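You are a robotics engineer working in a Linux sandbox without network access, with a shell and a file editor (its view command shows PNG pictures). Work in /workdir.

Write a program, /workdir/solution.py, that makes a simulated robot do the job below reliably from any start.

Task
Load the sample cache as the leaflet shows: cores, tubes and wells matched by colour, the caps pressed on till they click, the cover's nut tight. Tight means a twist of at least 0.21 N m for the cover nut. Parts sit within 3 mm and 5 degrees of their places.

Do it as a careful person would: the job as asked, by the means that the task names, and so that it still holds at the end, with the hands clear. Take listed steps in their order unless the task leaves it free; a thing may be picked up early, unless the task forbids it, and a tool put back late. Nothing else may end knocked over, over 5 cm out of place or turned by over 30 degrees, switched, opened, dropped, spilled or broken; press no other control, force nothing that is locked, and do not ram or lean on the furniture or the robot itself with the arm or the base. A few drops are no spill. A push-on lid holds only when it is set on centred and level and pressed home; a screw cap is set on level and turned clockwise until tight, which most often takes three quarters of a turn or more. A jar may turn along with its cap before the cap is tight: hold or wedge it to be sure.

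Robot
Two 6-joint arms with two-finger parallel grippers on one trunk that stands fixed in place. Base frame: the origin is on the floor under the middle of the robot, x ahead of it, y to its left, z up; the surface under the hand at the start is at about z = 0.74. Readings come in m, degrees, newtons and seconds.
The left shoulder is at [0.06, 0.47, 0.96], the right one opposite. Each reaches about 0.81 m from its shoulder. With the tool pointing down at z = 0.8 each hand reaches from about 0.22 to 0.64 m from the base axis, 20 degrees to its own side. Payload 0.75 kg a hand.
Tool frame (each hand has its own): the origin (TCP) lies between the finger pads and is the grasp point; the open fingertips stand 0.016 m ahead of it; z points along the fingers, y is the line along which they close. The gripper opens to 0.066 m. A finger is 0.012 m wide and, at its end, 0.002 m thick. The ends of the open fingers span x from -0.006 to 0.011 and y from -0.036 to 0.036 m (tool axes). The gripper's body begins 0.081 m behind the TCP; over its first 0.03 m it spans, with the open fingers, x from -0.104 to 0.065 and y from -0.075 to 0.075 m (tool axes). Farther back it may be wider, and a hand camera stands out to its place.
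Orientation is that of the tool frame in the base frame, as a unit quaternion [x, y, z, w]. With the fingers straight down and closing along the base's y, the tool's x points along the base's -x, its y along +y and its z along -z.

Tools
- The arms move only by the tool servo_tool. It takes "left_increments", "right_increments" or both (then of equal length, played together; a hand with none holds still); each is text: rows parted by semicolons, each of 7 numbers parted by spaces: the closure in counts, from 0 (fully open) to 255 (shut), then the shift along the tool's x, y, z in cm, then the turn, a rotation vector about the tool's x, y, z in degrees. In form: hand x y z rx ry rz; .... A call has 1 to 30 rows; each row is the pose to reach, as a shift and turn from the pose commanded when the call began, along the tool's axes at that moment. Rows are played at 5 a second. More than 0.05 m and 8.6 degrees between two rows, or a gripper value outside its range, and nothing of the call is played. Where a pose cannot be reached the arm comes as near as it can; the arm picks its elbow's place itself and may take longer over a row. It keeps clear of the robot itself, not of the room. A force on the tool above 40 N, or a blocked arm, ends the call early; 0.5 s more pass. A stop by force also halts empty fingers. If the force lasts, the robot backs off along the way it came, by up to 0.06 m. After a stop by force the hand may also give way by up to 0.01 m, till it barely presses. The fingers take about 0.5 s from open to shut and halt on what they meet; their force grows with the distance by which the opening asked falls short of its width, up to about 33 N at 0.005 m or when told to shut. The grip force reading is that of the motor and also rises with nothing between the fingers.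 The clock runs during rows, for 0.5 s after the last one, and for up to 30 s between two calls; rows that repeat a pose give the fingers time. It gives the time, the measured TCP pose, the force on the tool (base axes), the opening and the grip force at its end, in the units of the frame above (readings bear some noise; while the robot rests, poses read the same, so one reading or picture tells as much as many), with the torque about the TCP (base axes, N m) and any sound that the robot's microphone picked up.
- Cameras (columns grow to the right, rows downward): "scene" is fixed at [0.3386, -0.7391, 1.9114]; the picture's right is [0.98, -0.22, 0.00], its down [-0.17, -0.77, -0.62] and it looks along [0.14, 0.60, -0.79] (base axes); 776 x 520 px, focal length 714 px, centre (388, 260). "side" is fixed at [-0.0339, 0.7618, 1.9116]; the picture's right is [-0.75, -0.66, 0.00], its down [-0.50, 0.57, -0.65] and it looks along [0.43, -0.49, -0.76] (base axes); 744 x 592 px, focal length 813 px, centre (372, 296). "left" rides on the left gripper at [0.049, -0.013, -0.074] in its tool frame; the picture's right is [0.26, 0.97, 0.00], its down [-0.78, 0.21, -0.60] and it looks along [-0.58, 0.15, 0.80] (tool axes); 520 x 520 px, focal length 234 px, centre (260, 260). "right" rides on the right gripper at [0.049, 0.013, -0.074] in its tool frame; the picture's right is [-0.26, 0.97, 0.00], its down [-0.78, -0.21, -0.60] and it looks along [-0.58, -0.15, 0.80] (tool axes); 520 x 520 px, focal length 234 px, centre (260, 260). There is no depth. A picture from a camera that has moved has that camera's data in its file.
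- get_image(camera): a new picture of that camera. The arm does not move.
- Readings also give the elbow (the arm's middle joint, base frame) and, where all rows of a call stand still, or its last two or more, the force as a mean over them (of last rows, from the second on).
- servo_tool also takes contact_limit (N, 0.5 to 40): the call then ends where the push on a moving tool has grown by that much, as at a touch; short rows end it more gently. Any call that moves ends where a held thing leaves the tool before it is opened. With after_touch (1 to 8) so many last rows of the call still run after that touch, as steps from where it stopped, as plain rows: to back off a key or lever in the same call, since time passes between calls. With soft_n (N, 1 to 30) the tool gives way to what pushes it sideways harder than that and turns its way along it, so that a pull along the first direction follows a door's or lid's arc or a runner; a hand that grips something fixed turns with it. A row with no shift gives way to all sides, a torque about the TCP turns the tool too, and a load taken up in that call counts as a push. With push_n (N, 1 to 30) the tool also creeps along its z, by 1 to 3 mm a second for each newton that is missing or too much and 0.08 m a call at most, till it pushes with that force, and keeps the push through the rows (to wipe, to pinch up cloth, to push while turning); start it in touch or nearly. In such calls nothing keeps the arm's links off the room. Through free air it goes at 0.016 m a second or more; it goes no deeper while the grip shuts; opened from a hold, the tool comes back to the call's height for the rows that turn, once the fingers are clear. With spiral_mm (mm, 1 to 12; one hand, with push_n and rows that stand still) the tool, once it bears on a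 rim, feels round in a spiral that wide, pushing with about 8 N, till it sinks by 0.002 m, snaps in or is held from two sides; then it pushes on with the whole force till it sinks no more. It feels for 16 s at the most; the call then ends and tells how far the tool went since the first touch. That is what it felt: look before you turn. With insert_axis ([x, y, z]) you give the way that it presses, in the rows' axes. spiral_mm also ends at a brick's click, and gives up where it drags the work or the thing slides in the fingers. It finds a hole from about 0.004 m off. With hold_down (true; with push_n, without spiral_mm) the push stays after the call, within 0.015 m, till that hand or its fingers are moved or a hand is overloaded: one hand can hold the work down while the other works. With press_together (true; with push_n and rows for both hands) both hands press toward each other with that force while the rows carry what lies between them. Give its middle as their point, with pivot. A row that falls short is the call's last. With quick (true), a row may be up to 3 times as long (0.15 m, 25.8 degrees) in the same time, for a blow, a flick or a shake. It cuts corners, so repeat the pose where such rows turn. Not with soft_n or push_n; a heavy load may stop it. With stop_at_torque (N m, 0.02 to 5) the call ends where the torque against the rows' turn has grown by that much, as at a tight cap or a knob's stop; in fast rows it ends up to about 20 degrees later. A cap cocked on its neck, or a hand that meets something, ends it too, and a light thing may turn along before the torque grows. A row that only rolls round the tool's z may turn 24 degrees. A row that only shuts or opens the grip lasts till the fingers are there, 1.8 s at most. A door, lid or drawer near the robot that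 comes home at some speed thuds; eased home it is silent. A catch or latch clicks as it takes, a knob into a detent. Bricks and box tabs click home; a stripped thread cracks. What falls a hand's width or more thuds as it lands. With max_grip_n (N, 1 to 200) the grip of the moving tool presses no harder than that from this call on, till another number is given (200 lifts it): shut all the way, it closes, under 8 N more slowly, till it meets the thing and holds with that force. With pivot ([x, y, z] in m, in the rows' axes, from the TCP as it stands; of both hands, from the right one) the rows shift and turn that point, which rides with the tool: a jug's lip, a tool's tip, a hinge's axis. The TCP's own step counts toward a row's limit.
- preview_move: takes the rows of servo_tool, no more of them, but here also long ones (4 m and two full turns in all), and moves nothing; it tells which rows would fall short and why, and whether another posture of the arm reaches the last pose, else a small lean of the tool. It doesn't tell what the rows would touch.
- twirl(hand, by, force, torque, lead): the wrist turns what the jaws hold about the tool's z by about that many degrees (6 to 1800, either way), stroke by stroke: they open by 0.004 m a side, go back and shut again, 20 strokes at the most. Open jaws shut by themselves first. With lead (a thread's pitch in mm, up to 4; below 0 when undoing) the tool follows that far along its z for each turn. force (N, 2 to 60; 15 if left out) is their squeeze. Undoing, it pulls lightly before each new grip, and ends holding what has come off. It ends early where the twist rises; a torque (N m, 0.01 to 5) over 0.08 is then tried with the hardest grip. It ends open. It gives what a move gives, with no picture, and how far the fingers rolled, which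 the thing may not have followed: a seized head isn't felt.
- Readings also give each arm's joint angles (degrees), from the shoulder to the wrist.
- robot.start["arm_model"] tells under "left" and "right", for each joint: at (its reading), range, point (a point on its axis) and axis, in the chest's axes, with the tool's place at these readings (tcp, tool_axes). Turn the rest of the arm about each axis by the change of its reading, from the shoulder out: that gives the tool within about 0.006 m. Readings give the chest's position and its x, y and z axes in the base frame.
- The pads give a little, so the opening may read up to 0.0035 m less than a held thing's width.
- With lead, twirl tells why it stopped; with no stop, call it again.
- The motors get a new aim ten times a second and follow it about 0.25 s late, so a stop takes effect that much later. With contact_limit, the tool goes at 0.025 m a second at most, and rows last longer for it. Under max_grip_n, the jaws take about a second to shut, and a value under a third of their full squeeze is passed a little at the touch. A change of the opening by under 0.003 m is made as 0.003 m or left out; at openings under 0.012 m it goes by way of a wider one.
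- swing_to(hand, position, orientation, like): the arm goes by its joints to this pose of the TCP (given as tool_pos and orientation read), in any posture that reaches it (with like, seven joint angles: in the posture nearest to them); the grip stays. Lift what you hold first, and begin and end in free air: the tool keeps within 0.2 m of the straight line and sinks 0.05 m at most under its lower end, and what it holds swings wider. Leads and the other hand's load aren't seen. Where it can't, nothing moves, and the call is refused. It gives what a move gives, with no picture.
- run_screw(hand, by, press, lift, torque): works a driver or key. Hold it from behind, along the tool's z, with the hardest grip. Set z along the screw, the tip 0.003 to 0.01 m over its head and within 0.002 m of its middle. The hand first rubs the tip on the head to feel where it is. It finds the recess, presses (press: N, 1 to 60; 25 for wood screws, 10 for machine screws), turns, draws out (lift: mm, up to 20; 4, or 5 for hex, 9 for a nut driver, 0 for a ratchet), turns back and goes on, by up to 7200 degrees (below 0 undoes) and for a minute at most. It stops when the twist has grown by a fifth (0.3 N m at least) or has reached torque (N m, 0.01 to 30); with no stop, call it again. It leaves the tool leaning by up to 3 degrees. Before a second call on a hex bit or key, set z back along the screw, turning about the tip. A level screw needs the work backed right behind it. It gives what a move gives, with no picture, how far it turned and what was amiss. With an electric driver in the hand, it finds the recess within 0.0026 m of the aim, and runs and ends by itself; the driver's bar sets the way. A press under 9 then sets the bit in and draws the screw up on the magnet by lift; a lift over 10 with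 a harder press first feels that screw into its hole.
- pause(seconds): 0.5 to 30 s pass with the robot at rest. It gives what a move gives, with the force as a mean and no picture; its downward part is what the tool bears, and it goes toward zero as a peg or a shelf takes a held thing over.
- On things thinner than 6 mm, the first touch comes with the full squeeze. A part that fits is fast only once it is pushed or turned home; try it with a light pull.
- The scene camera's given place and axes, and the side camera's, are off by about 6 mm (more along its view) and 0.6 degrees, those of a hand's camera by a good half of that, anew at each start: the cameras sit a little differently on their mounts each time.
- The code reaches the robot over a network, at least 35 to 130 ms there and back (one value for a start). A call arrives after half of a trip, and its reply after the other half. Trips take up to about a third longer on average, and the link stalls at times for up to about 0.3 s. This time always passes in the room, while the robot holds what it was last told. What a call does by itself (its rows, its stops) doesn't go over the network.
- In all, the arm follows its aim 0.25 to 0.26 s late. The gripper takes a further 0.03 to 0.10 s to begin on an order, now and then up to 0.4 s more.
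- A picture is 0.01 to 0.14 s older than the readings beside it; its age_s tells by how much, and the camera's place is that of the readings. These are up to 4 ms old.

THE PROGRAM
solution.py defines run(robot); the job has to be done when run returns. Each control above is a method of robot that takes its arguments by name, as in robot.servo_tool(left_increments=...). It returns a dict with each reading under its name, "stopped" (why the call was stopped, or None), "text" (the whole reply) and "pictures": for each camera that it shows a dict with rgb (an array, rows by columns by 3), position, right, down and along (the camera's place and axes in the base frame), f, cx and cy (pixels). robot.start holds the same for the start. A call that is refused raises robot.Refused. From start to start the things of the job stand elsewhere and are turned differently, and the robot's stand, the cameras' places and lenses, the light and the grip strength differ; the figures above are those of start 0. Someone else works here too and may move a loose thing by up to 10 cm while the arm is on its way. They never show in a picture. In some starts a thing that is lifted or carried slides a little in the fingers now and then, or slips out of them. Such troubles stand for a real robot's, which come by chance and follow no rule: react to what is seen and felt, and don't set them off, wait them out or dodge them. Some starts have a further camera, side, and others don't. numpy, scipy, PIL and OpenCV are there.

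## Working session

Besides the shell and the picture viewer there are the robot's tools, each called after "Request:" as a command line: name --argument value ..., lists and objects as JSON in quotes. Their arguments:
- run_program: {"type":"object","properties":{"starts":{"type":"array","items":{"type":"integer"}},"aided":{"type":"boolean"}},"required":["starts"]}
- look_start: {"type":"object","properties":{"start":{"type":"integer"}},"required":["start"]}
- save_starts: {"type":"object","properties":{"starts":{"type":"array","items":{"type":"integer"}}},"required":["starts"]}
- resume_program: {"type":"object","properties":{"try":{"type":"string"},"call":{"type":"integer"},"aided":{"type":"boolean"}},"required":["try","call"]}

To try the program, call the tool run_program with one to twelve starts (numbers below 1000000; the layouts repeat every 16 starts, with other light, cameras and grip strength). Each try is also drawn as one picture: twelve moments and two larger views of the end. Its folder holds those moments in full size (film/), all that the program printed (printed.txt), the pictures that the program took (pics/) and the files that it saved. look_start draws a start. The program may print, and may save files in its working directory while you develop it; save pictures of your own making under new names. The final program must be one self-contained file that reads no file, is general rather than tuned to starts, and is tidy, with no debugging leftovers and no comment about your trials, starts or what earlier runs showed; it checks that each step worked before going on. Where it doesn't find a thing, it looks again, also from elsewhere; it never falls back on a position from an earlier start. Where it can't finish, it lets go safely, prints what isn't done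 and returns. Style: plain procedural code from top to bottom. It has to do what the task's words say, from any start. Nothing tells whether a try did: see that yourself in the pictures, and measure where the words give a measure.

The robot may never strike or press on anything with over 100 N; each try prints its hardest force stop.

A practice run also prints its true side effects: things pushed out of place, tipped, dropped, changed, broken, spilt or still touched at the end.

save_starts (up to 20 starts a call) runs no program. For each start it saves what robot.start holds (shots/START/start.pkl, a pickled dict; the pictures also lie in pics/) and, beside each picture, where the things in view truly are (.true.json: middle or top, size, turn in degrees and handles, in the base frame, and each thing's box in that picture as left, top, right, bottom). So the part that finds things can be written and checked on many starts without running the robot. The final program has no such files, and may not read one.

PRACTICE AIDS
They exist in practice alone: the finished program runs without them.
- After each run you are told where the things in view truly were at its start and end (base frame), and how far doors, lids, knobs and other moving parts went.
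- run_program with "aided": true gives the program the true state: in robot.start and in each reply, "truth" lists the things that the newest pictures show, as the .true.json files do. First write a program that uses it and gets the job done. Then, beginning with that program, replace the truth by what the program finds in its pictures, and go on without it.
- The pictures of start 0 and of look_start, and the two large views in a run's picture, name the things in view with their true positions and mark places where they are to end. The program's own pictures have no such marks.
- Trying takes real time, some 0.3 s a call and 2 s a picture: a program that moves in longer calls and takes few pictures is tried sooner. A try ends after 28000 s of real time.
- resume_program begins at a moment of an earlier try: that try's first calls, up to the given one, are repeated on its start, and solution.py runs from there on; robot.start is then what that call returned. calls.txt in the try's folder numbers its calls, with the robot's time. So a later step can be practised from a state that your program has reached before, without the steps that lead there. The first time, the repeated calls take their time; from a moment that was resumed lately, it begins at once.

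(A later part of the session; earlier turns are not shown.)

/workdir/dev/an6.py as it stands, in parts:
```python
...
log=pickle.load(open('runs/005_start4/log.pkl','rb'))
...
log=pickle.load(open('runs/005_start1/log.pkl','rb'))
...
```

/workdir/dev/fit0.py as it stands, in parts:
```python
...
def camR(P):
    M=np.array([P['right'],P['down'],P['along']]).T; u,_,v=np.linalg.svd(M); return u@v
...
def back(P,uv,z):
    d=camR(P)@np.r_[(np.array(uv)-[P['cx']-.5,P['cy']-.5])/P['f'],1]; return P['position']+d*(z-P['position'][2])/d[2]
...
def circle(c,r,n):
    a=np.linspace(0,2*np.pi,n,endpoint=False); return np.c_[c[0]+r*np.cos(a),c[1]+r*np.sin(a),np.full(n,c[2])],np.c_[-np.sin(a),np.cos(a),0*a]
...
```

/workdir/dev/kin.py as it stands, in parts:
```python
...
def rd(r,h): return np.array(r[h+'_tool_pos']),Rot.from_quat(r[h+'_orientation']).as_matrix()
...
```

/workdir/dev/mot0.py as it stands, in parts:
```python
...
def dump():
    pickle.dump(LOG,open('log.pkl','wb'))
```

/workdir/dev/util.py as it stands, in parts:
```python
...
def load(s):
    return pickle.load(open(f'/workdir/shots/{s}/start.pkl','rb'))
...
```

View /workdir/v/a.png

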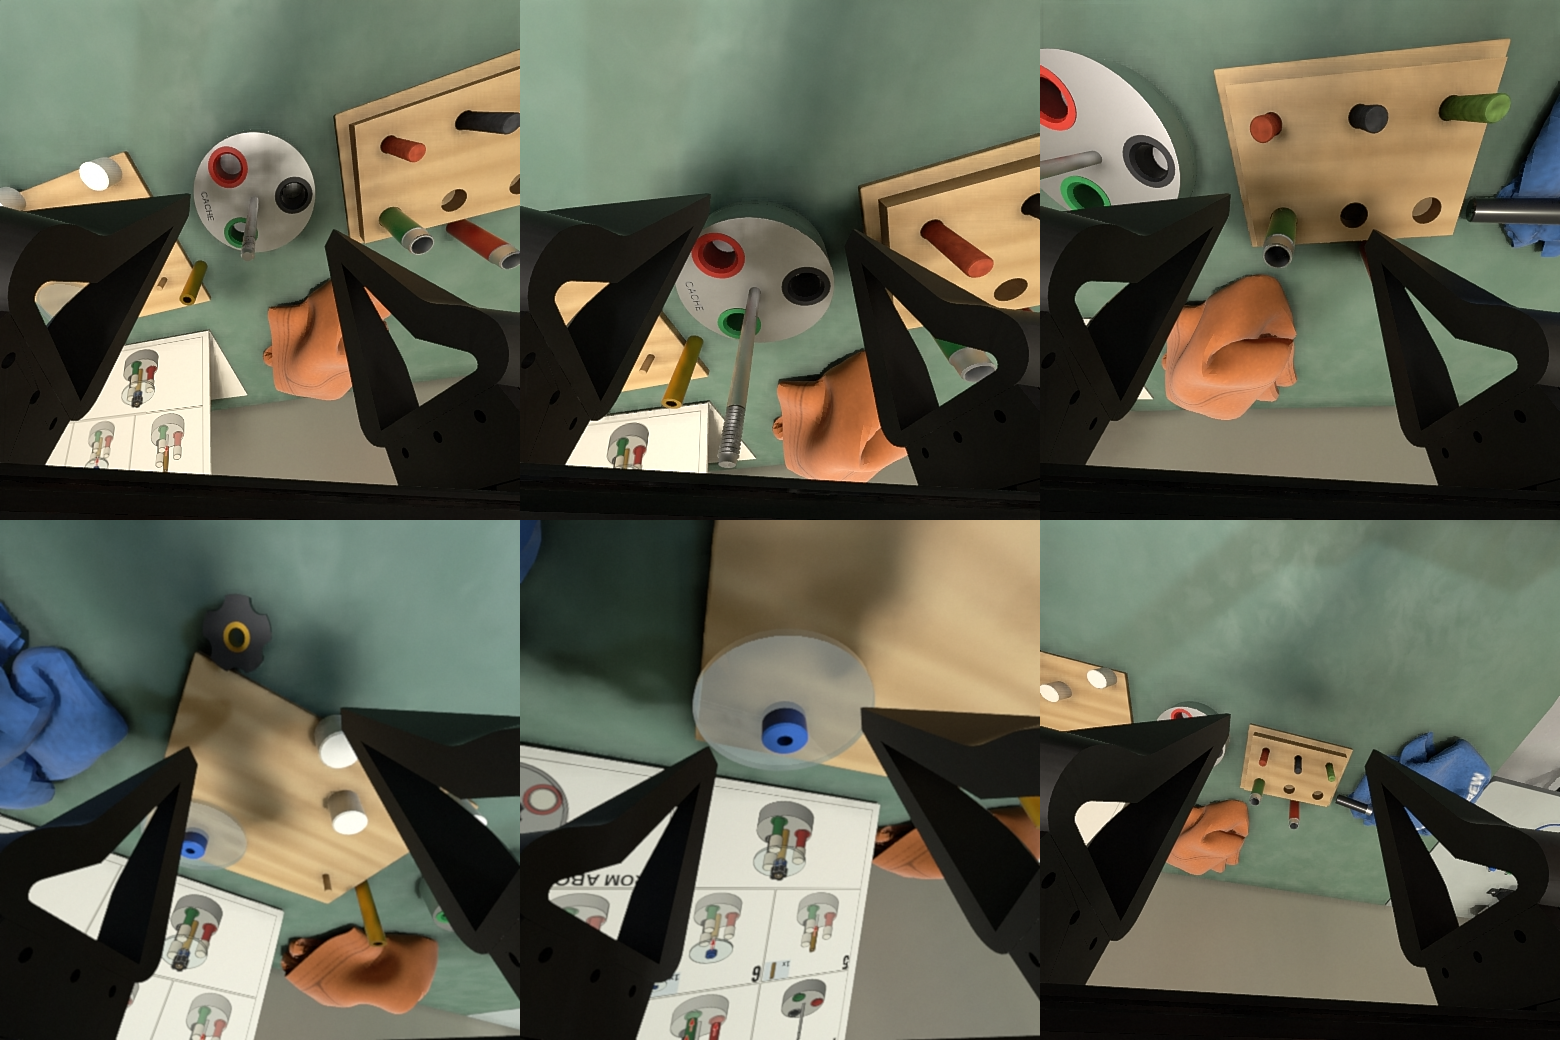

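```bash
cd /workdir; python3 - <<'E'
import pickle,numpy as np,sys
sys.path.insert(0,'dev')
from kin import *
from fit0 import camR
np.set_printoptions(precision=5,suppress=True,linewidth=200)
for s in (0,1,2,5,1000):
    r=pickle.load(open(f'shots/{s}/start.pkl','rb'))
    for h in ('left','right'):
        P=r['pictures'][h]; p,R=rd(r,h)
        print(s,h,R.T@(np.array(P['position'])-p),Rot.from_matrix(R.T@camR(P)).as_rotvec(),P['f'],P['cx'],P['rgb'].shape)
print(r.keys()); print(r['text'][:1500])
L=pickle.load(open('runs/005_start1/log.pkl','rb'))
print([ (t) for t,a,r in L][:200])
for t,a,r in L:
    if t=='grip': print({k:v for k,v in r.items() if k!='truth'}); break
E
```

```text
0 left [ 0.04822 -0.01315 -0.07431] [-0.54444 -0.4187   1.26335] 233.8 260.0 (520, 520, 3)
0 right [ 0.04873  0.01261 -0.07338] [-0.44944 -0.58253  1.75911] 233.8 260.0 (520, 520, 3)
1 left [ 0.04861 -0.0131  -0.07392] [-0.54361 -0.41831  1.26448] 233.8 260.0 (520, 520, 3)
1 right [ 0.04836  0.01296 -0.07361] [-0.4475  -0.58348  1.76057] 233.8 260.0 (520, 520, 3)
2 left [ 0.04847 -0.01321 -0.07398] [-0.54333 -0.4179   1.26532] 233.8 260.0 (520, 520, 3)
2 right [ 0.04844  0.01276 -0.0736 ] [-0.44867 -0.58253  1.76047] 233.8 260.0 (520, 520, 3)
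5 left [ 0.04891 -0.01261 -0.07387] [-0.54287 -0.41983  1.26409] 233.8 260.0 (520, 520, 3)
5 right [ 0.04819  0.01281 -0.07337] [-0.44466 -0.58314  1.76002] 233.8 260.0 (520, 520, 3)
1000 left [ 0.04836 -0.01281 -0.07367] [-0.54491 -0.41711  1.26269] 233.8 260.0 (520, 520, 3)
1000 right [ 0.04881  0.01291 -0.07337] [-0.44898 -0.58298  1.75803] 233.8 260.0 (520, 520, 3)
dict_keys(['stopped', 'text', 'time', 'left_tool_pos', 'left_orientation', 'left_wrist_force', 'left_moment', 'left_grip_width', 'left_grip_force', 'left_joint angles', 'left_elbow', 'right_tool_pos', 'right_orientation', 'right_wrist_force', 'right_moment', 'right_grip_width', 'right_grip_force', 'right_joint angles', 'right_elbow', 'chest position', 'chest axes', 'pictures', 'arm_model'])
time: 0.0
left_tool_pos: [0.3163, 0.1579, 1.0495]
left_orientation: [0.001, 1.0, 0.006, -0.004]
left_wrist_force: [0.0, -0.7, 0.4]
left_moment: [0.01, 0.03, 0.01]
left_grip_width: 0.066
left_grip_force: 0.1
left_joint angles: [50.6, 9.3, 0.0, 80.2, 0.0, 91.4, 50.5]
left_elbow: [0.128, 0.3871, 1.2458]
right_tool_pos: [0.3302, -0.1238, 1.0444]
right_orientation: [-0.003, 1.0, -0.006, -0.004]
right_wrist_force: [-1.9, 0.3, -0.2]
right_moment: [0.02, 0.02, 0.01]
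right_grip_width: 0.066
right_grip_force: 0.1
right_joint angles: [52.0, 16.5, 0.0, 71.0, 0.0, 93.4, 51.7]
right_elbow: [0.1478, -0.358, 1.2309]
chest position: [-0.0, -0.0, 0.9601]
chest axes: [[1.0, 0.0004, 0.0], [-0.0004, 1.0, 0.0], [0.0, 0.0, 1.0]]
['start', 'swing', 'swing', 'grip', 'fing', 'grip', 'fing', 'grip', 'fing', 'grip', 'fing', 'grip', 'fing', 'grip', 'fing', 'grip', 'grip', 'fing', 'grip', 'fing', 'grip', 'fing', 'grip', 'fing', 'grip', 'fing', 'grip', 'fing', 'grip', 'line', 'pic', 'line', 'grip', 'held', 'line', 'held', 'line', 'held', 'line', 'grip', 'line', 'line', 'swing', 'line', 'cal', 'line', 'swing', 'line', 'cal', 'line', 'swing', 'line', 'cal', 'line', 'swing', 'line', 'cal', 'line', 'swing', 'line', 'cal', 'line', 'swing', 'line', 'cal', 'line', 'swing', 'line', 'cal', 'line', 'swing', 'line', 'cal', 'line', 'swing', 'line', 'cal', 'line', 'swing', 'line', 'cal', 'line', 'swing', 'line', 'cal', 'line', 'swing', 'line', 'cal', 'line', 'swing', 'line', 'cal', 'line', 'swing', 'line', 'cal', 'line', 'swing', 'line', 'cal', 'line', 'swing', 'line', 'cal', 'line', 'swing', 'line', 'cal', 'line', 'swing', 'line', 'cal', 'line', 'swing', 'line', 'cal', 'line', 'swing', 'line', 'cal', 'line', 'swing', 'line', 'cal', 'line', 'swing', 'line', 'cal', 'line', 'swing', 'line', 'cal', 'line', 'swing', 'line', 'cal', 'line', 'swing', 'line', 'cal', 'line', 'swing', 'line', 'cal', 'line', 'swing', 'line', 'swing', 'line', 'cal', 'line', 'swing', 'line', 'cal', 'line', 'swing', 'line', 'cal', 'line', 'swing', 'line', 'cal', 'line', 'swing', 'line', 'cal', 'line', 'swing', 'line', 'cal', 'line', 'swing', 'line', 'cal', 'line', 'swing', 'line', 'cal', 'line', 'swing', 'line', 'cal', 'line', 'swing', 'line', 'cal', 'line', 'swing', 'line', 'cal', 'line', 'swing',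 'line', 'cal', 'line', 'swing', 'line', 'cal', 'line']
{'stopped': None, 'text': "time: 4.4\nleft_tool_pos: [0.2517, 0.2494, 0.8993]\nleft_orientation: [0.418, 0.908, 0.002, -0.003]\nleft_wrist_force: [3.5, -3.5, 0.1]\nleft_mean force: [3.28, -3.5, -0.75]\nleft_moment: [0.07, 0.09, 0.01]\nleft_grip_width: 0.066\nleft_grip_force: 0.0\nleft_joint angles: [49.1, -3.3, 0.0, 126.4, -0.1, 57.3, -0.3]\nleft_elbow: [0.0881, 0.4381, 1.2628]\nright_tool_pos: [0.2499, -0.2481, 0.899]\nright_orientation: [-0.419, 0.908, -0.001, -0.002]\nright_wrist_force: [2.1, 3.3, -0.7]\nright_mean force: [2.65, 3.54, -0.54]\nright_moment: [-0.08, 0.12, -0.05]\nright_grip_width: 0.066\nright_grip_force: 0.0\nright_joint angles: [49.4, -3.3, 0.0, 126.5, 0.0, 57.1, -0.3]\nright_elbow: [0.0871, -0.438, 1.2628]\nleft joints allow a turn about the tool's z of: [170.0, -170.0]\nchest position: [0.0001, -0.0001, 0.9601]\nchest axes: [[1.0, 0.0, 0.0], [0.0, 1.0, 0.0], [0.0, 0.0, 1.0]]", 'time': 4.4, 'left_tool_pos': [0.2517, 0.2494, 0.8993], 'left_orientation': [0.418, 0.908, 0.002, -0.003], 'left_wrist_force': [3.5, -3.5, 0.1], 'left_mean force': [3.28, -3.5, -0.75], 'left_moment': [0.07, 0.09, 0.01], 'left_grip_width': 0.066, 'left_grip_force': 0.0, 'left_joint angles': [49.1, -3.3, 0.0, 126.4, -0.1, 57.3, -0.3], 'left_elbow': [0.0881, 0.4381, 1.2628], 'right_tool_pos': [0.2499, -0.2481, 0.899], 'right_orientation': [-0.419, 0.908, -0.001, -0.002], 'right_wrist_force': [2.1, 3.3, -0.7], 'right_mean force': [2.65, 3.54, -0.54], 'right_moment': [-0.08, 0.12, -0.05], 'right_grip_width': 0.066, 'right_grip_force': 0.0, 'right_joint angles': [49.4, -3.3, 0.0, 126.5, 0.0, 57.1, -0.3], 'right_elbow': [0.0871, -0.438, 1.2628], "left joints allow a turn about the tool's z of": [170.0, -170.0], 'chest position':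 [0.0001, -0.0001, 0.9601], 'chest axes': [[1.0, 0.0, 0.0], [0.0, 1.0, 0.0], [0.0, 0.0, 1.0]], 'pictures': {}}
```

```bash
cd /workdir; cat dev/an7.py | head -70; python3 - <<'E'
import pickle,numpy as np,sys
sys.path.insert(0,'dev')
from kin import *
from fit0 import camR
np.set_printoptions(precision=3,suppress=True,linewidth=200)
L=pickle.load(open('runs/005_start1/log.pkl','rb'))
A={'left':[],'right':[]}
for t,a,r in L:
    if 'left_tool_pos' in r: last=r
    if t=='cal':
        h=list(r['pictures'])[0]; P=r['pictures'][h]; p,R=rd(last,h)
        A[h].append(np.r_[R.T@(np.array(P['position'])-p)*1000,Rot.from_matrix(R.T@camR(P)).as_rotvec()/D])
print({k:v for k,v in P.items() if k!='rgb'})
for h in A: print(np.mean(A[h],0),np.std(A[h],0)); print(Rot.from_rotvec(np.mean(A[h],0)[3:]*D).as_matrix().T)
E
```

```text
import sys; sys.path.insert(0,'/workdir/dev')
from fit0 import *
exec(open('dev/mot0.py').read())
np.set_printoptions(precision=2,suppress=True,linewidth=200)
out=pickle.load(open('dev/cal3.pkl','rb'))
for h,F in out.items():
    def res(x,mode):
        o=[]
        for f in F:
            q=f['q']; dq=x[:6]*D+(x[15:21]*D*lever(q) if mode>0 else 0)
            p,R=fk(h,q+dq); p=p+R@x[6:9]/1000+[x[12]/1000,x[13]/1000,x[21]/1000]; R=rz(x[14]*D)@R@Rot.from_rotvec(x[9:12]*D).as_matrix()
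            E=R@f['true'][1].T; b=np.array([.448,.054,.77])
            o.append(np.r_[(p+E@(b-f['true'][0])-b)*1000/.3,Rot.from_matrix(E).as_rotvec()/D/.2])
        return np.r_[np.concatenate(o),x[:6]/2,x[6:9]/3.5,x[9:12]/.3,x[12:14]/(.3 if mode<2 else 10),x[14]/(.3 if mode<2 else 3),x[15:21]/[1,1,1,20,20,1],x[21]/(.3 if mode<2 else 10)]
    for mode in (0,1,2):
        r=least_squares(res,np.zeros(22),args=(mode,),loss='soft_l1',f_scale=2); x=r.x
        e=r.fun[:6*len(F)].reshape(-1,6)*[.3,.3,.3,.2,.2,.2]
        print(h,mode,'off',x[:6],'mount',x[6:12],'base',x[12:15],x[21:],'comp',x[15:21],'rms',e.std(0))
    for f,ee in zip(F,e): print((f['q']/D).round(0),round(f['dist'],2),ee)
{'position': array([0.403, 0.068, 0.98 ]), 'right': array([-0.052, -0.99 ,  0.135]), 'down': array([-0.992,  0.035, -0.125]), 'along': array([ 0.119, -0.14 , -0.983]), 'f': 233.8, 'cx': 260.0, 'cy': 260.0, 'age_s': 0.049}
[ 48.545 -12.913 -73.875 -31.159 -23.992  72.431] [0.185 0.192 0.193 0.064 0.07  0.059]
[[ 0.256  0.967  0.   ]
 [-0.776  0.206 -0.597]
 [-0.577  0.153  0.802]]
[ 48.546  12.721 -73.378 -25.648 -33.376 100.797] [0.288 0.238 0.217 0.075 0.068 0.046]
[[-0.256  0.967  0.   ]
 [-0.776 -0.205 -0.597]
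 [-0.577 -0.153  0.803]]
```

```bash
mkdir -p /workdir/src; cd /workdir; python3 - <<'E'
import pickle,numpy as np,sys
sys.path.insert(0,'dev')
from kin import *
from fit0 import *
np.set_printoptions(precision=6,suppress=True,linewidth=200)
L=pickle.load(open('runs/005_start1/log.pkl','rb'))
out=pickle.load(open('dev/cal3.pkl','rb'))
print(out['left'][0].keys())
last=None
for t,a,r in L:
    if t=='cal': P=list(r['pictures'].values())[0]
print(P['position'],P['right'])
E
cat dev/an6.py | head -60
```

```text
dict_keys(['q', 'true', 'dist', 'o', 'P', 'rd'])
[0.403  0.0676 0.9802] [-0.0519 -0.9895  0.135 ]
import sys; sys.path.insert(0,'/workdir/dev')
from fit0 import *
from plot import *
np.set_printoptions(precision=2,suppress=True,linewidth=200)
log=pickle.load(open('runs/005_start4/log.pkl','rb'))
for tag,cmd,r in log[-8:]:
    if 'left_tool_pos' in r:
        h='left'; q=ik(h,*rd(r,h),cmd[h]); F=np.r_[r[h+'_wrist_force'],r[h+'_moment']]
        print(tag,q/D,(cmd[h]-q)/D,F,jac(h,q).T@F)
log=pickle.load(open('runs/005_start1/log.pkl','rb'))
g=[.03504,.01641,.03,0.00055]; out={}
tr={'centre':[0.448, 0.054, 0.803],'yaw':107}
for h in ('left','right'):
    pics=[r['pictures'][h] for tag,c,r in log if tag=='cal' and h in r['pictures']]
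    fm=cv2.dilate((np.max([p['rgb'].mean(2) for p in pics],0)<70).astype(np.uint8),np.ones((3,3))); F=[]
    for i,(tag,cmd,r) in enumerate(log):
        if tag!='cal' or h not in r['pictures']: continue
        P=r['pictures'][h]; P['b']=np.array(tr['centre']); P['fm']=fm
        o=fit_base(P,g)
        if o is None or o['ok'].sum()<110: continue
        R,t=o['pose']; Rt=rz((107+210)*D); tt=np.r_[tr['centre'][:2],.77]; E=Rt@R.T
        p,Rr=rd(log[i-1][2],h); pt=E@(p-t)+tt; q=ik(h,p,Rr,cmd[h])
        F.append(dict(q=q,true=(pt,E@Rr),dist=np.linalg.norm(P['position']-t),o=o,P={k:v for k,v in P.items() if k not in('rgb','fm')},rd=(p,Rr)))
    print(h,len(pics),len(F)); out[h]=F
pickle.dump(out,open('dev/cal3.pkl','wb'))
```

```bash
cd /workdir; cat > src/a.py <<'E'
import cv2
import numpy as np
from scipy import ndimage
from scipy.spatial.transform import Rotation

DEG = np.pi / 180
MM = 0.001
UP = np.array([0.0, 0.0, 1.0])
HANDS = ("left", "right")

# ---------------------------------------------------------------- the arms

SHOULDER = {"left": np.array([0.06, 0.47, 0.96]), "right": np.array([0.06, -0.47, 0.96])}
JOINT_SIGN = {"left": np.array([-1, 1, 1, -1, 1, -1]), "right": np.ones(6)}
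JOINT_LOW = np.array([-170, -95, 22, -165, -100, -165]) * DEG
JOINT_HIGH = np.array([170, 66, 165, 165, 120, 165]) * DEG

arm = {hand: {"closure": 0, "error": np.zeros(12), "load": None} for hand in HANDS}
link = {}


def turn(vector):
    return cv2.Rodrigues(np.asarray(vector, float))[0]


def turn_vector(matrix):
    return Rotation.from_matrix(matrix).as_rotvec()


def about_y(angle):
    c, s = np.cos(angle), np.sin(angle)
    return np.array([[c, 0, s], [0, 1, 0], [-s, 0, c]])


def about_z(angle):
    c, s = np.cos(angle), np.sin(angle)
    return np.array([[c, -s, 0], [s, c, 0], [0, 0, 1]])


def unit(vector):
    return vector / np.linalg.norm(vector, axis=-1, keepdims=True)


def wrap(angle):
    return (angle + np.pi) % (2 * np.pi) - np.pi


def tool_axes(heading, lean):
    """Fingers down, leaning towards the heading; with a positive lean the camera hangs below."""
    return about_z(heading) @ about_y(np.pi - lean)


def heading_to(hand, point):
    return np.arctan2(point[1] - SHOULDER[hand][1], point[0] - SHOULDER[hand][0])


def chain(hand, q):
    """The tool's place and axes, and each joint's axis with a point on it."""
    waist = about_z(q[0])
    upper = waist @ about_y(q[1])
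    fore = upper @ about_y(q[2])
    rolled = fore @ about_z(q[3])
    tool = rolled @ about_y(q[4]) @ about_z(q[5])
    shoulder = SHOULDER[hand]
    elbow = shoulder + upper @ [0.06, 0, 0.3]
    wrist = elbow + 0.3 * fore[:, 2]
    axes = np.array([UP, upper[:, 1], fore[:, 1], fore[:, 2], rolled[:, 1], tool[:, 2]])
    return wrist + 0.2 * tool[:, 2], tool, axes, np.array([shoulder, shoulder, elbow, wrist, wrist, wrist])


def inverse(hand, p, axes, near):
    """Joint angles for a tool pose, with the forearm rolled as little from `near` as it can be."""
    wrist = p - 0.2 * axes[:, 2] - SHOULDER[hand]
    upper, crook = np.hypot(0.06, 0.3), np.arctan2(0.06, 0.3)
    cosine = (wrist @ wrist - upper ** 2 - 0.09) / (0.6 * upper)
    if abs(cosine) > 1:
        return None
    bend = np.arccos(cosine)
    waist = np.arctan2(wrist[1], wrist[0])
    lift = np.arctan2(np.hypot(*wrist[:2]), wrist[2]) - np.arctan2(0.3 * np.sin(bend), upper + 0.3 * np.cos(bend))
    m = (about_z(waist) @ about_y(lift + bend)).T @ axes
    roll, pitch, spin = np.arctan2(m[1, 2], m[0, 2]), np.arccos(np.clip(m[2, 2], -1, 1)), np.arctan2(m[2, 1], -m[2, 0])
    if abs(wrap(roll - near[3])) > np.pi / 2:
        roll, pitch, spin = wrap(roll + np.pi), -pitch, wrap(spin + np.pi)
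    return np.array([waist, lift - crook, bend + crook, roll, pitch, spin])


def pose(hand, q=None):
    """Where the tool truly is at these joint readings."""
    return chain(hand, (arm[hand]["q"] if q is None else q) + arm[hand]["error"][:6])[:2]


def solve(hand, p, axes, near=np.zeros(6)):
    """The joint readings that truly put the tool at this pose, or None."""
    q = inverse(hand, p, axes, near)
    if q is None:
        return None
    q = q - arm[hand]["error"][:6]
    return q if (q > JOINT_LOW).all() and (q < JOINT_HIGH).all() else None


def slack(q):
    """How far each joint sags under the arm's weight, and how far friction holds it back."""
    p, _, axes, points = chain("left", q)
    moment = 0.45 * np.cross(UP, p - points[3])
    elbow = 0.495 * np.sin(q[1] + q[2]) + axes[2] @ moment
    weight = np.array([0, 0.78 * np.sin(q[1] + 0.1974) + elbow, elbow, axes[3] @ moment, axes[4] @ moment, 0])
    sag = weight * [0, 1.17, 0.85, 4, 2, 0]
    friction = np.array([0.13, 0.18, 0.18, 0.17, 0.22, 0.17]) + np.abs(weight) * [0, 0.66, 0.5, 0, 0, 0]
    return sag * DEG, friction * DEG


def note(reply):
    """Take the readings of a reply over."""
    for hand in HANDS:
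        angles = np.delete(reply[hand + "_joint angles"], 2) * DEG * JOINT_SIGN[hand]
        axes = Rotation.from_quat(reply[hand + "_orientation"]).as_matrix()
        q = inverse(hand, np.array(reply[hand + "_tool_pos"]), axes, angles)
        exact = q is not None and np.abs(q - angles).max() < 0.5 * DEG
        arm[hand].update(q=q if exact else angles, opening=reply[hand + "_grip_width"])
        if "aim" not in arm[hand]:
            arm[hand]["aim"] = arm[hand]["q"].copy()
    return reply


def play(hand, commands, step=0.03, **options):
    """Send joint commands as tool rows, with rows put in where two lie far apart."""
    state = arm[hand]
    path = [state["aim"]]
    for q in commands:
        start = path[-1]
        (p0, axes0), (p1, axes1) = chain(hand, start)[:2], chain(hand, q)[:2]
        size = max(np.linalg.norm(p1 - p0) / step, np.linalg.norm(turn_vector(axes0.T @ axes1)) / (6 * DEG),
                   np.abs(q - start).max() / (5 * DEG), np.abs(q - start).sum() / (14 * DEG))
        count = int(size) + 1
        path += [start + (q - start) * (i + 1) / count for i in range(count)]
    heard = ""
    for first in range(1, len(path), 30):
        p0, axes0 = chain(hand, state["aim"])[:2]
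        rows = []
        for q in path[first:first + 30]:
            p, axes = chain(hand, q)[:2]
            numbers = np.r_[(p - p0) @ axes0 * 100, turn_vector(axes0.T @ axes) / DEG]
            rows.append("%d " % state["closure"] + " ".join("%.4f" % n for n in numbers))
        reply = note(link["robot"].servo_tool(**{hand + "_increments": ";".join(rows)}, **options))
        heard += reply["text"]
        state["aim"] = q
        if reply["stopped"]:
            state["aim"] = state["q"].copy()
            break
    return dict(reply, text=heard)


def follow(hand, path, **options):
    """Take the joints along a path, leading each by its sag and its friction."""
    commands, last, way = [], arm[hand]["q"], np.zeros(6)
    for q in path:
        moves = np.abs(q - last) > 0.02 * DEG
        way, last = np.where(moves, np.sign(q - last), way), np.where(moves, q, last)
        sag, friction = slack(q)
        commands.append(q - sag + friction * way)
    return play(hand, commands + commands[-1:], **options)


def swing(hand, goal, **options):
    """Go to the joint readings `goal`, all joints evenly."""
    start = arm[hand]["q"]
    count = int(np.abs(goal - start).max() / (3 * DEG)) + 2
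    shares = (1 - np.cos(np.pi * np.arange(1, count + 1) / count)) / 2 if count < 8 else np.linspace(0, 1, count + 1)[1:]
    return follow(hand, [start + (goal - start) * s for s in shares], **options)


def line_path(hand, start, p, axes, step):
    p0, axes0 = pose(hand, start)
    spin = turn_vector(axes0.T @ axes)
    count = int(max(np.linalg.norm(p - p0) / step, np.linalg.norm(spin) / (4 * DEG))) + 1
    path = [start]
    for share in np.arange(1, count + 1) / count:
        q = solve(hand, p0 + (p - p0) * share, axes0 @ turn(spin * share), path[-1] + arm[hand]["error"][:6])
        if q is None:
            return None
        path.append(q)
    return path[1:]


def line(hand, p, axes, step=0.015, **options):
    """Go straight to a tool pose."""
    return follow(hand, line_path(hand, arm[hand]["q"], p, axes, step), **options)


def set_fingers(hand, closure, **options):
    arm[hand]["closure"] = closure
    return play(hand, [arm[hand]["aim"]] * 3, **options)

E
cat > src/b.py <<'E'

# ---------------------------------------------------------------- pictures

TABLE_Z = 0.740
CAMERA_PLACE = {"left": np.array([0.0485, -0.0129, -0.0737]), "right": np.array([0.0485, 0.0129, -0.0737])}
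CAMERA_AXES = {"left": turn(np.array([-31.16, -23.99, 72.43]) * DEG), "right": turn(np.array([-25.65, -33.38, 100.80]) * DEG)}

# A shape is a list of parallel cylinders: x, y, radius, bottom, top.
WELLS = {colour: 35 * MM * about_z(i * 120 * DEG)[:, 0] for i, colour in enumerate(("red", "green", "black"))}
BASE_HEIGHT = 30 * MM
BASE_SHAPE = np.array([[0, 0, 54, 30, 30], [0, 0, 4, 30, 103]] + [[*w[:2] / MM, 16.4, 30.55, 30.55] for w in WELLS.values()]) * MM


def aim_view(view):
    """Give a view its camera's place and axes, as well as they are known by now."""
    hand = view["hand"]
    p, axes = pose(hand, view["q"])
    error = arm[hand]["error"]
    view.update(eye=p + axes @ (CAMERA_PLACE[hand] + error[6:9]), axes=axes @ turn(error[9:]) @ CAMERA_AXES[hand])
    return view


def make_view(hand, picture):
    rgb = picture["rgb"].astype(np.float32)
    view = {"hand": hand, "q": arm[hand]["q"], "rgb": rgb, "f": picture["f"],
            "centre": np.array([picture["cx"], picture["cy"]]) - 0.5}
    dark = (cv2.blur(rgb, (3, 3)).max(2) < 62).astype(np.uint8)
    labels = ndimage.label(cv2.morphologyEx(dark, cv2.MORPH_OPEN, np.ones((5, 5))))[0]
    view["free"] = 1 - cv2.dilate((np.isin(labels, labels[-1]) & (labels > 0)).astype(np.float32), np.ones((9, 9)))
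    return aim_view(view)


def look(hand):
    return make_view(hand, link["robot"].get_image(camera=hand)["pictures"][hand])


def project(view, points):
    local = (points - view["eye"]) @ view["axes"]
    return local[..., :2] / np.maximum(local[..., 2:], 0.005) * view["f"] + view["centre"]


def sample(image, pixels):
    """The image at these pixels, zero outside of it."""
    flat = pixels.reshape(-1, 2).astype(np.float32)
    padded = np.zeros((len(flat) // 1024 + 1, 1024, 2), np.float32)
    padded.reshape(-1, 2)[:len(flat)] = flat
    values = cv2.remap(image, padded, None, cv2.INTER_LINEAR).reshape((-1,) + image.shape[2:])
    return values[:len(flat)].reshape(pixels.shape[:-1] + image.shape[2:])


def hidden(points, eye, shape, grow):
    """Which points the cylinders of a shape hide from the eye; all in the shape's own frame."""
    ray = eye - points
    flat = (ray[:, :2] ** 2).sum(1) + 1e-12
    rise = np.where(np.abs(ray[:, 2]) < 1e-9, 1e-9, ray[:, 2])
    covered = np.zeros(len(points), bool)
    for x, y, radius, bottom, top in shape:
        offset = points[:, :2] - [x, y]
        middle = -(offset * ray[:, :2]).sum(1) / flat
        square = middle ** 2 - ((offset ** 2).sum(1) - (radius + grow) ** 2) / flat
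        half = np.sqrt(np.maximum(square, 0))
        low, high = np.sort([(bottom - grow - points[:, 2]) / rise, (top + grow - points[:, 2]) / rise], 0)
        if top + grow > bottom - grow:
            covered |= np.maximum(np.maximum(middle - half, low), 0) < np.minimum(np.minimum(middle + half, high), 1)
    return covered


def outline(shape, eye, spacing):
    """Points and tangents of the rims and flanks that show to the eye, in the shape's own frame."""
    points, tangents = [], []
    for x, y, radius, bottom, top in shape:
        angles = np.linspace(0, 2 * np.pi, int(np.clip(2 * np.pi * radius / spacing, 16, 100)), endpoint=False)
        out = np.c_[np.cos(angles), np.sin(angles), 0 * angles]
        foot = np.array([x, y, 0])
        facing = out @ (eye - foot) > radius
        rims = [(top, facing | (eye[2] > top)), (bottom, facing | (eye[2] < bottom))]
        for z, shown in rims if top > bottom else [(top, np.ones(len(out), bool))]:
            points.append(foot + radius * out[shown] + z * UP)
            tangents.append(np.cross(UP, out[shown]))
        distance = np.linalg.norm((eye - foot)[:2])
        count = int(min((top - bottom) / spacing, 30))
        if count and distance > radius:
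            heights = bottom + (top - bottom) * (np.arange(count) + 0.5) / count
            for side in (-1, 1):
                angle = np.arctan2(eye[1] - y, eye[0] - x) + side * np.arccos(radius / distance)
                points.append(foot + radius * about_z(angle)[:, 0] + heights[:, None] * UP)
                tangents.append(np.tile(UP, (count, 1)))
    points, tangents = np.vstack(points), np.vstack(tangents)
    shown = ~hidden(points, eye, shape, -0.1 * MM)
    return points[shown], tangents[shown]


def match_edges(view, shape, p, axes, reach, blocks):
    """For each outline point: how its pixel moves with the pose, and how far off the nearest strong edge lies."""
    spacing = 2.5 * np.linalg.norm(view["eye"] - p) / view["f"]
    points, tangents = outline(shape, (view["eye"] - p) @ axes, spacing)
    points, tangents = p + points @ axes.T, tangents @ axes.T
    pixels = project(view, points)
    shown = (sample(view["free"], pixels) > 0.99) & (np.abs(pixels - view["centre"]).max(1) < view["centre"].min() - reach - 3)
    for other, place, other_axes in blocks:
        shown &= ~hidden((points - place) @ other_axes, (view["eye"] - place) @ other_axes, other, 1.5 * MM)
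    points, tangents, pixels = points[shown], tangents[shown], pixels[shown]
    normal = unit((project(view, points + 1e-4 * tangents) - pixels)[:, ::-1] * [1, -1] + 1e-12)
    steps = np.arange(-reach - 2, reach + 2.1, 0.25)
    profile = sample(view["rgb"], pixels[:, None] + normal[:, None] * steps[:, None])
    change = np.linalg.norm(profile[:, 6:] - profile[:, :-6], axis=2)
    steps = steps[3:-3]
    best = (np.sqrt(change) * np.exp(-0.5 * (steps / reach) ** 2)).argmax(1)
    near = np.abs(steps - steps[best][:, None]) < 1.3
    peak = (change * near).max(1, initial=0)
    crest = np.maximum(change - 0.7 * peak[:, None], 0) * near
    offset = (crest * steps).sum(1) / (crest.sum(1) + 1e-9)
    strength = np.clip((peak - 6) / 14, 0, 1)
    local = (points - view["eye"]) @ view["axes"]
    slope = np.c_[normal, -(normal * local[:, :2]).sum(1) / local[:, 2]] * view["f"] / local[:, 2:] @ view["axes"].T
    return np.c_[slope, np.cross(points - p, slope)], offset, strength


def fit_edges(views, shape, p, axes, spread, reaches=(6, 4, 3, 2, 1.5), blocks=()):
    """Move a shape till its outline lies on the edges; `spread` is the doubt about its place and turn."""
    prior = np.diag(1 / np.asarray(spread, float) ** 2)
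    moved = np.zeros(6)
    for reach in reaches:
        matches = [match_edges(view, shape, p, axes, reach, blocks) for view in views]
        slope, offset, strength = (np.concatenate(part) for part in zip(*matches))
        step = np.zeros(6)
        for scale in np.array([1, 0.5, 0.25, 0.25]) * reach:
            weight = strength / (1 + ((offset - slope @ step) / scale) ** 2) ** 2 / (0.5 * reach) ** 2
            information = slope.T @ (slope * weight[:, None])
            step = np.linalg.solve(information + prior, slope.T @ (weight * offset) - prior @ moved)
        p, axes, moved = p + step[:3], turn(step[3:]) @ axes, moved + step
    good = strength * (np.abs(offset - slope @ step) < 0.9)
    return {"p": p, "axes": axes, "information": information, "count": len(good), "support": good.sum() / max(len(good), 1)}


def plan_grid(low, high, cell):
    x, y = (np.arange(a, b, cell) for a, b in zip(low, high))
    return np.stack(np.meshgrid(x, y, indexing="ij"), -1)


def ring_kernel(inner, outer, cell):
    size = int(outer / cell) + 1
    radius = np.hypot(*np.mgrid[-size:size + 1, -size:size + 1]) * cell
    kernel = ((radius >= inner) & (radius <= outer)).astype(np.float32)
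    return kernel / kernel.sum()


def spot_base(view):
    """The base's rough place and turn in one view, by its pale top and the colours of its three rings."""
    cell = 2 * MM
    grid = plan_grid((0.2, -0.45), (0.76, 0.45), cell)
    pixels = project(view, np.dstack([grid, np.full(grid.shape[:2], TABLE_Z + BASE_HEIGHT)]))
    free = sample(view["free"], pixels)
    r, g, b = np.moveaxis(np.log(sample(view["rgb"], pixels) + 12), -1, 0)
    light = (r + g + b) / 3
    marks = {"red": (r - np.maximum(g, b) - 0.3) / 0.4, "green": (g - np.maximum(r, b) - 0.25) / 0.25,
             "black": (np.log(105) - np.maximum(g, r)) / 0.3}
    pale = np.clip((0.3 - np.abs(r - b)) / 0.1, 0, 1) * np.clip((0.19 - np.abs(g - (r + b) / 2)) / 0.08, 0, 1) * (light > np.log(85))

    def mean_over(image, inner, outer):
        kernel = ring_kernel(inner, outer, cell)
        return cv2.filter2D(np.clip(image, 0, 1).astype(np.float32) * free + 0.35 * (1 - free), -1, kernel)

    rings = {colour: mean_over(mark, 11.5 * MM, 15.5 * MM) - 0.5 * mean_over(mark, 18.5 * MM, 22 * MM) for colour, mark in marks.items()}
    disc = mean_over(pale, 0, 52 * MM) - mean_over(pale, 58 * MM, 68 * MM)
    best = (-np.inf,)
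    for yaw in np.arange(0, 360, 4) * DEG:
        score = 2 * disc
        for colour, ring in rings.items():
            score = score + np.roll(ring, -np.rint(about_z(yaw) @ WELLS[colour] / cell)[:2].astype(int), (0, 1))
        if score.max() > best[0]:
            best = score.max(), grid.reshape(-1, 2)[score.argmax()], yaw
    return best[0], np.r_[best[1], TABLE_Z], about_z(best[2])

E
cat > dev/t1.py <<'E'
import pickle,sys,time
exec(open('/workdir/src/a.py').read()); exec(open('/workdir/src/b.py').read())
sys.path.insert(0,'/workdir/dev'); from plot import grid as gridim
np.set_printoptions(precision=2,suppress=True,linewidth=200)
L=pickle.load(open('runs/005_start1/log.pkl','rb')); V=[]; ims=[]
for t,a,r in L:
    if 'left_tool_pos' in r: note(r)
    if t=='cal':
        h=list(r['pictures'])[0]; P=r['pictures'][h]; v=make_view(h,P); t0=time.time()
        s,p,R=spot_base(v); t1=time.time()
        f=fit_edges([v],BASE_SHAPE,p,R,[.02,.02,.02,.1,.1,.1],(9,6,4,3,2,1.5,1.5))
        print(h,round(s,2),p*1000,f['p']*1000,turn_vector(f['axes']@R.T)/DEG,f['count'],round(f['support'],2),round(t1-t0,2),round(time.time()-t1,2))
        v['P']={k:x for k,x in P.items() if k!='rgb'}; v['fit']=f; V.append(v)
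        im=P['rgb'][...,::-1].copy(); X,_=outline(BASE_SHAPE,(v['eye']-f['p'])@f['axes'],.002)
        for u in project(v,f['p']+X@f['axes'].T): cv2.circle(im,tuple(np.rint(u).astype(int)),1,(0,255,255),-1)
        ims.append(cv2.resize(im,(260,260),interpolation=cv2.INTER_AREA))
gridim(ims[::2],7)
pickle.dump([{k:x for k,x in v.items() if k not in('rgb','free')} for v in V],open('dev/t1.pkl','wb'))
E
python3 dev/t1.py
```

```text
left 3.14 [452.  54. 740.] [452.43  55.97 742.28] [-0.65  1.3  -0.45] 271 0.96 0.14 0.02
left 3.14 [446.  62. 740.] [445.22  62.33 741.52] [-0.16  0.73 -0.3 ] 257 0.96 0.13 0.02
left 2.74 [454.  56. 740.] [453.62  56.06 743.82] [-0.16  0.57  3.79] 261 0.95 0.13 0.02
left 3.12 [450.  54. 740.] [450.18  56.18 742.15] [-0.05  1.75 -0.76] 258 0.94 0.13 0.02
left 2.8 [442.  56. 740.] [441.95  56.63 738.82] [-0.92  0.14 -0.42] 258 0.94 0.13 0.02
left 3.16 [444.  62. 740.] [441.94  60.76 740.88] [-0.3   0.31 -0.3 ] 264 0.95 0.13 0.02
left 2.28 [450.  54. 740.] [448.73  56.67 743.23] [-0.14  1.14 -0.59] 214 0.95 0.12 0.02
left 2.98 [450.  56. 740.] [449.93  57.87 741.4 ] [-0.16  1.6  -0.68] 266 0.97 0.12 0.02
left 2.45 [446.  58. 740.] [444.83  56.36 741.53] [-0.16  0.03  3.63] 270 0.87 0.12 0.02
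left 3.09 [444.  62. 740.] [443.7   61.45 740.6 ] [-0.26  0.58 -0.4 ] 259 0.96 0.12 0.02
left 3.06 [450.  60. 740.] [449.05  60.12 740.05] [-1.08  1.11 -0.53] 245 0.95 0.11 0.02
left 3.13 [450.  52. 740.] [450.17  56.33 742.29] [-0.79  1.38 -0.56] 233 0.93 0.11 0.02
left 2.73 [444.  58. 740.] [441.63  57.34 742.41] [-0.2   0.2  -0.29] 271 0.95 0.12 0.02
left 3.09 [452.  58. 740.] [451.1   58.9  742.32] [-0.14  1.11 -0.6 ] 280 0.96 0.13 0.02
left 2.92 [450.  60. 740.] [449.54  60.7  741.15] [-1.09  0.66 -0.26] 268 0.95 0.12 0.02
left 2.8 [448.  58. 740.] [446.87  58.67 743.15] [ 0.02  0.59 -0.4 ] 260 0.93 0.13 0.02
left 2.97 [442.  56. 740.] [441.78  55.31 740.71] [-0.43 -0.11 -0.43] 261 0.96 0.12 0.02
left 2.67 [448.  56. 740.] [447.49  57.37 742.51] [-0.34  1.15 -0.6 ] 254 0.97 0.13 0.02
left 2.87 [446.  62. 740.] [444.46  61.53 742.18] [-0.06  0.89 -0.38] 246 0.97 0.12 0.02
left 3.25 [442.  58. 740.] [441.55  57.91 740.57] [-0.5   0.57 -0.36] 273 0.97 0.13 0.01
left 2.1 [450.  50. 740.] [450.13  50.71 744.3 ] [-0.38  0.37 -0.35] 272 0.98 0.12 0.02
left 2.34 [452.  56. 740.] [450.37  53.99 744.78] [-1.41  0.13  3.4 ] 261 0.96 0.12 0.02
left 1.55 [756. -92. 740.] [757.03 -92.64 739.56] [-0.07  1.14  3.89] 83 0.15 0.12 0.01
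left 2.62 [450.  52. 740.] [451.02  51.8  744.32] [-0.08  0.3  -0.42] 275 0.95 0.13 0.02
left 2.85 [452.  56. 740.] [451.36  56.96 743.68] [ 0.08  0.6  -0.42] 254 0.98 0.12 0.02
left 1.8 [444.  52. 740.] [443.1   52.34 745.06] [0.42 1.95 3.19] 258 0.98 0.13 0.02
right 2.96 [446.  58. 740.] [445.41  57.98 741.1 ] [-0.08 -0.42 -0.84] 266 0.91 0.12 0.02
right 2.79 [448.  60. 740.] [447.77  59.59 741.85] [ 0.04 -1.06 -0.81] 276 0.82 0.11 0.02
right 2.95 [446.  58. 740.] [445.93  58.72 741.18] [-0.09 -0.65 -0.81] 253 0.95 0.12 0.02
right 2.58 [448.  58. 740.] [447.71  57.53 741.64] [-0.41 -0.48 -0.91] 246 0.96 0.12 0.02
right 3.28 [450.  60. 740.] [448.65  59.48 742.58] [-0.19 -0.87 -0.8 ] 249 0.94 0.11 0.02
right 2.55 [448.  58. 740.] [447.    57.88 741.07] [-0.02 -0.78 -0.97] 278 0.85 0.11 0.02
right 3.24 [446.  62. 740.] [445.17  57.85 742.41] [ 0.32 -1.42 -1.02] 255 0.92 0.12 0.02
right 2.85 [446.  60. 740.] [445.33  58.6  741.06] [-0.2  -1.12 -0.87] 255 0.86 0.12 0.02
right 3.25 [444.  54. 740.] [444.35  53.54 740.05] [ 0.31 -1.09 -1.08] 257 0.92 0.12 0.02
right 3.01 [444.  54. 740.] [445.04  54.56 739.97] [-0.29 -1.09 -0.84] 263 0.95 0.12 0.03
right 3.33 [454.  58. 740.] [451.45  58.16 742.91] [-0.54 -1.06 -0.84] 262 0.86 0.12 0.02
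right 3.03 [444.  58. 740.] [444.13  56.82 741.23] [ 0.3  -0.78 -0.83] 255 0.93 0.13 0.02
right 3.28 [446.  60. 740.] [446.36  57.27 742.28] [ 0.29 -1.62 -1.39] 255 0.94 0.12 0.02
right 2.63 [450.  60. 740.] [450.51  59.58 741.15] [ 0.03 -0.95 -0.96] 258 0.85 0.12 0.02
right 2.97 [448.  56. 740.] [446.45  56.3  740.81] [-0.26 -1.03 -0.87] 268 0.97 0.12 0.02
right 3.25 [454.  58. 740.] [451.78  57.51 742.58] [-0.67 -0.83  3.11] 260 0.91 0.12 0.02
right 3.17 [446.  58. 740.] [445.25  58.22 741.17] [ 0.29 -0.85 -0.89] 264 0.96 0.1 0.01
right 2.28 [450.  58. 740.] [448.62  59.03 741.44] [-0.11 -0.32 -0.83] 258 0.84 0.07 0.01
right 3.51 [456.  60. 740.] [451.13  59.72 743.49] [-1.03 -0.81  3.35] 258 0.98 0.07 0.01
right 3.56 [448.  60. 740.] [447.18  58.93 741.58] [-0.22 -0.76 -0.77] 292 0.94 0.07 0.01
right 1.79 [456.  52. 740.] [454.94  53.86 739.03] [-0.22 -2.08 -1.62] 256 0.97 0.1 0.01
right 1.78 [452.  46. 740.] [450.21  47.99 739.62] [-1.17 -1.31 -1.02] 266 0.98 0.08 0.01
right 3.0 [444.  52. 740.] [443.91  52.98 738.71] [-1.43  0.28 -1.4 ] 271 0.97 0.09 0.02
right 2.62 [454.  54. 740.] [453.83  54.14 740.62] [-0.19 -2.06 -1.69] 253 0.94 0.1 0.02
right 1.88 [454.  48. 740.] [453.17  50.86 738.11] [-0.77 -2.33 -1.44] 294 0.97 0.1 0.02
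right 2.39 [446.  50. 740.] [446.84  48.98 741.48] [-1.48  0.24  2.5 ] 266 0.97 0.12 0.02
```

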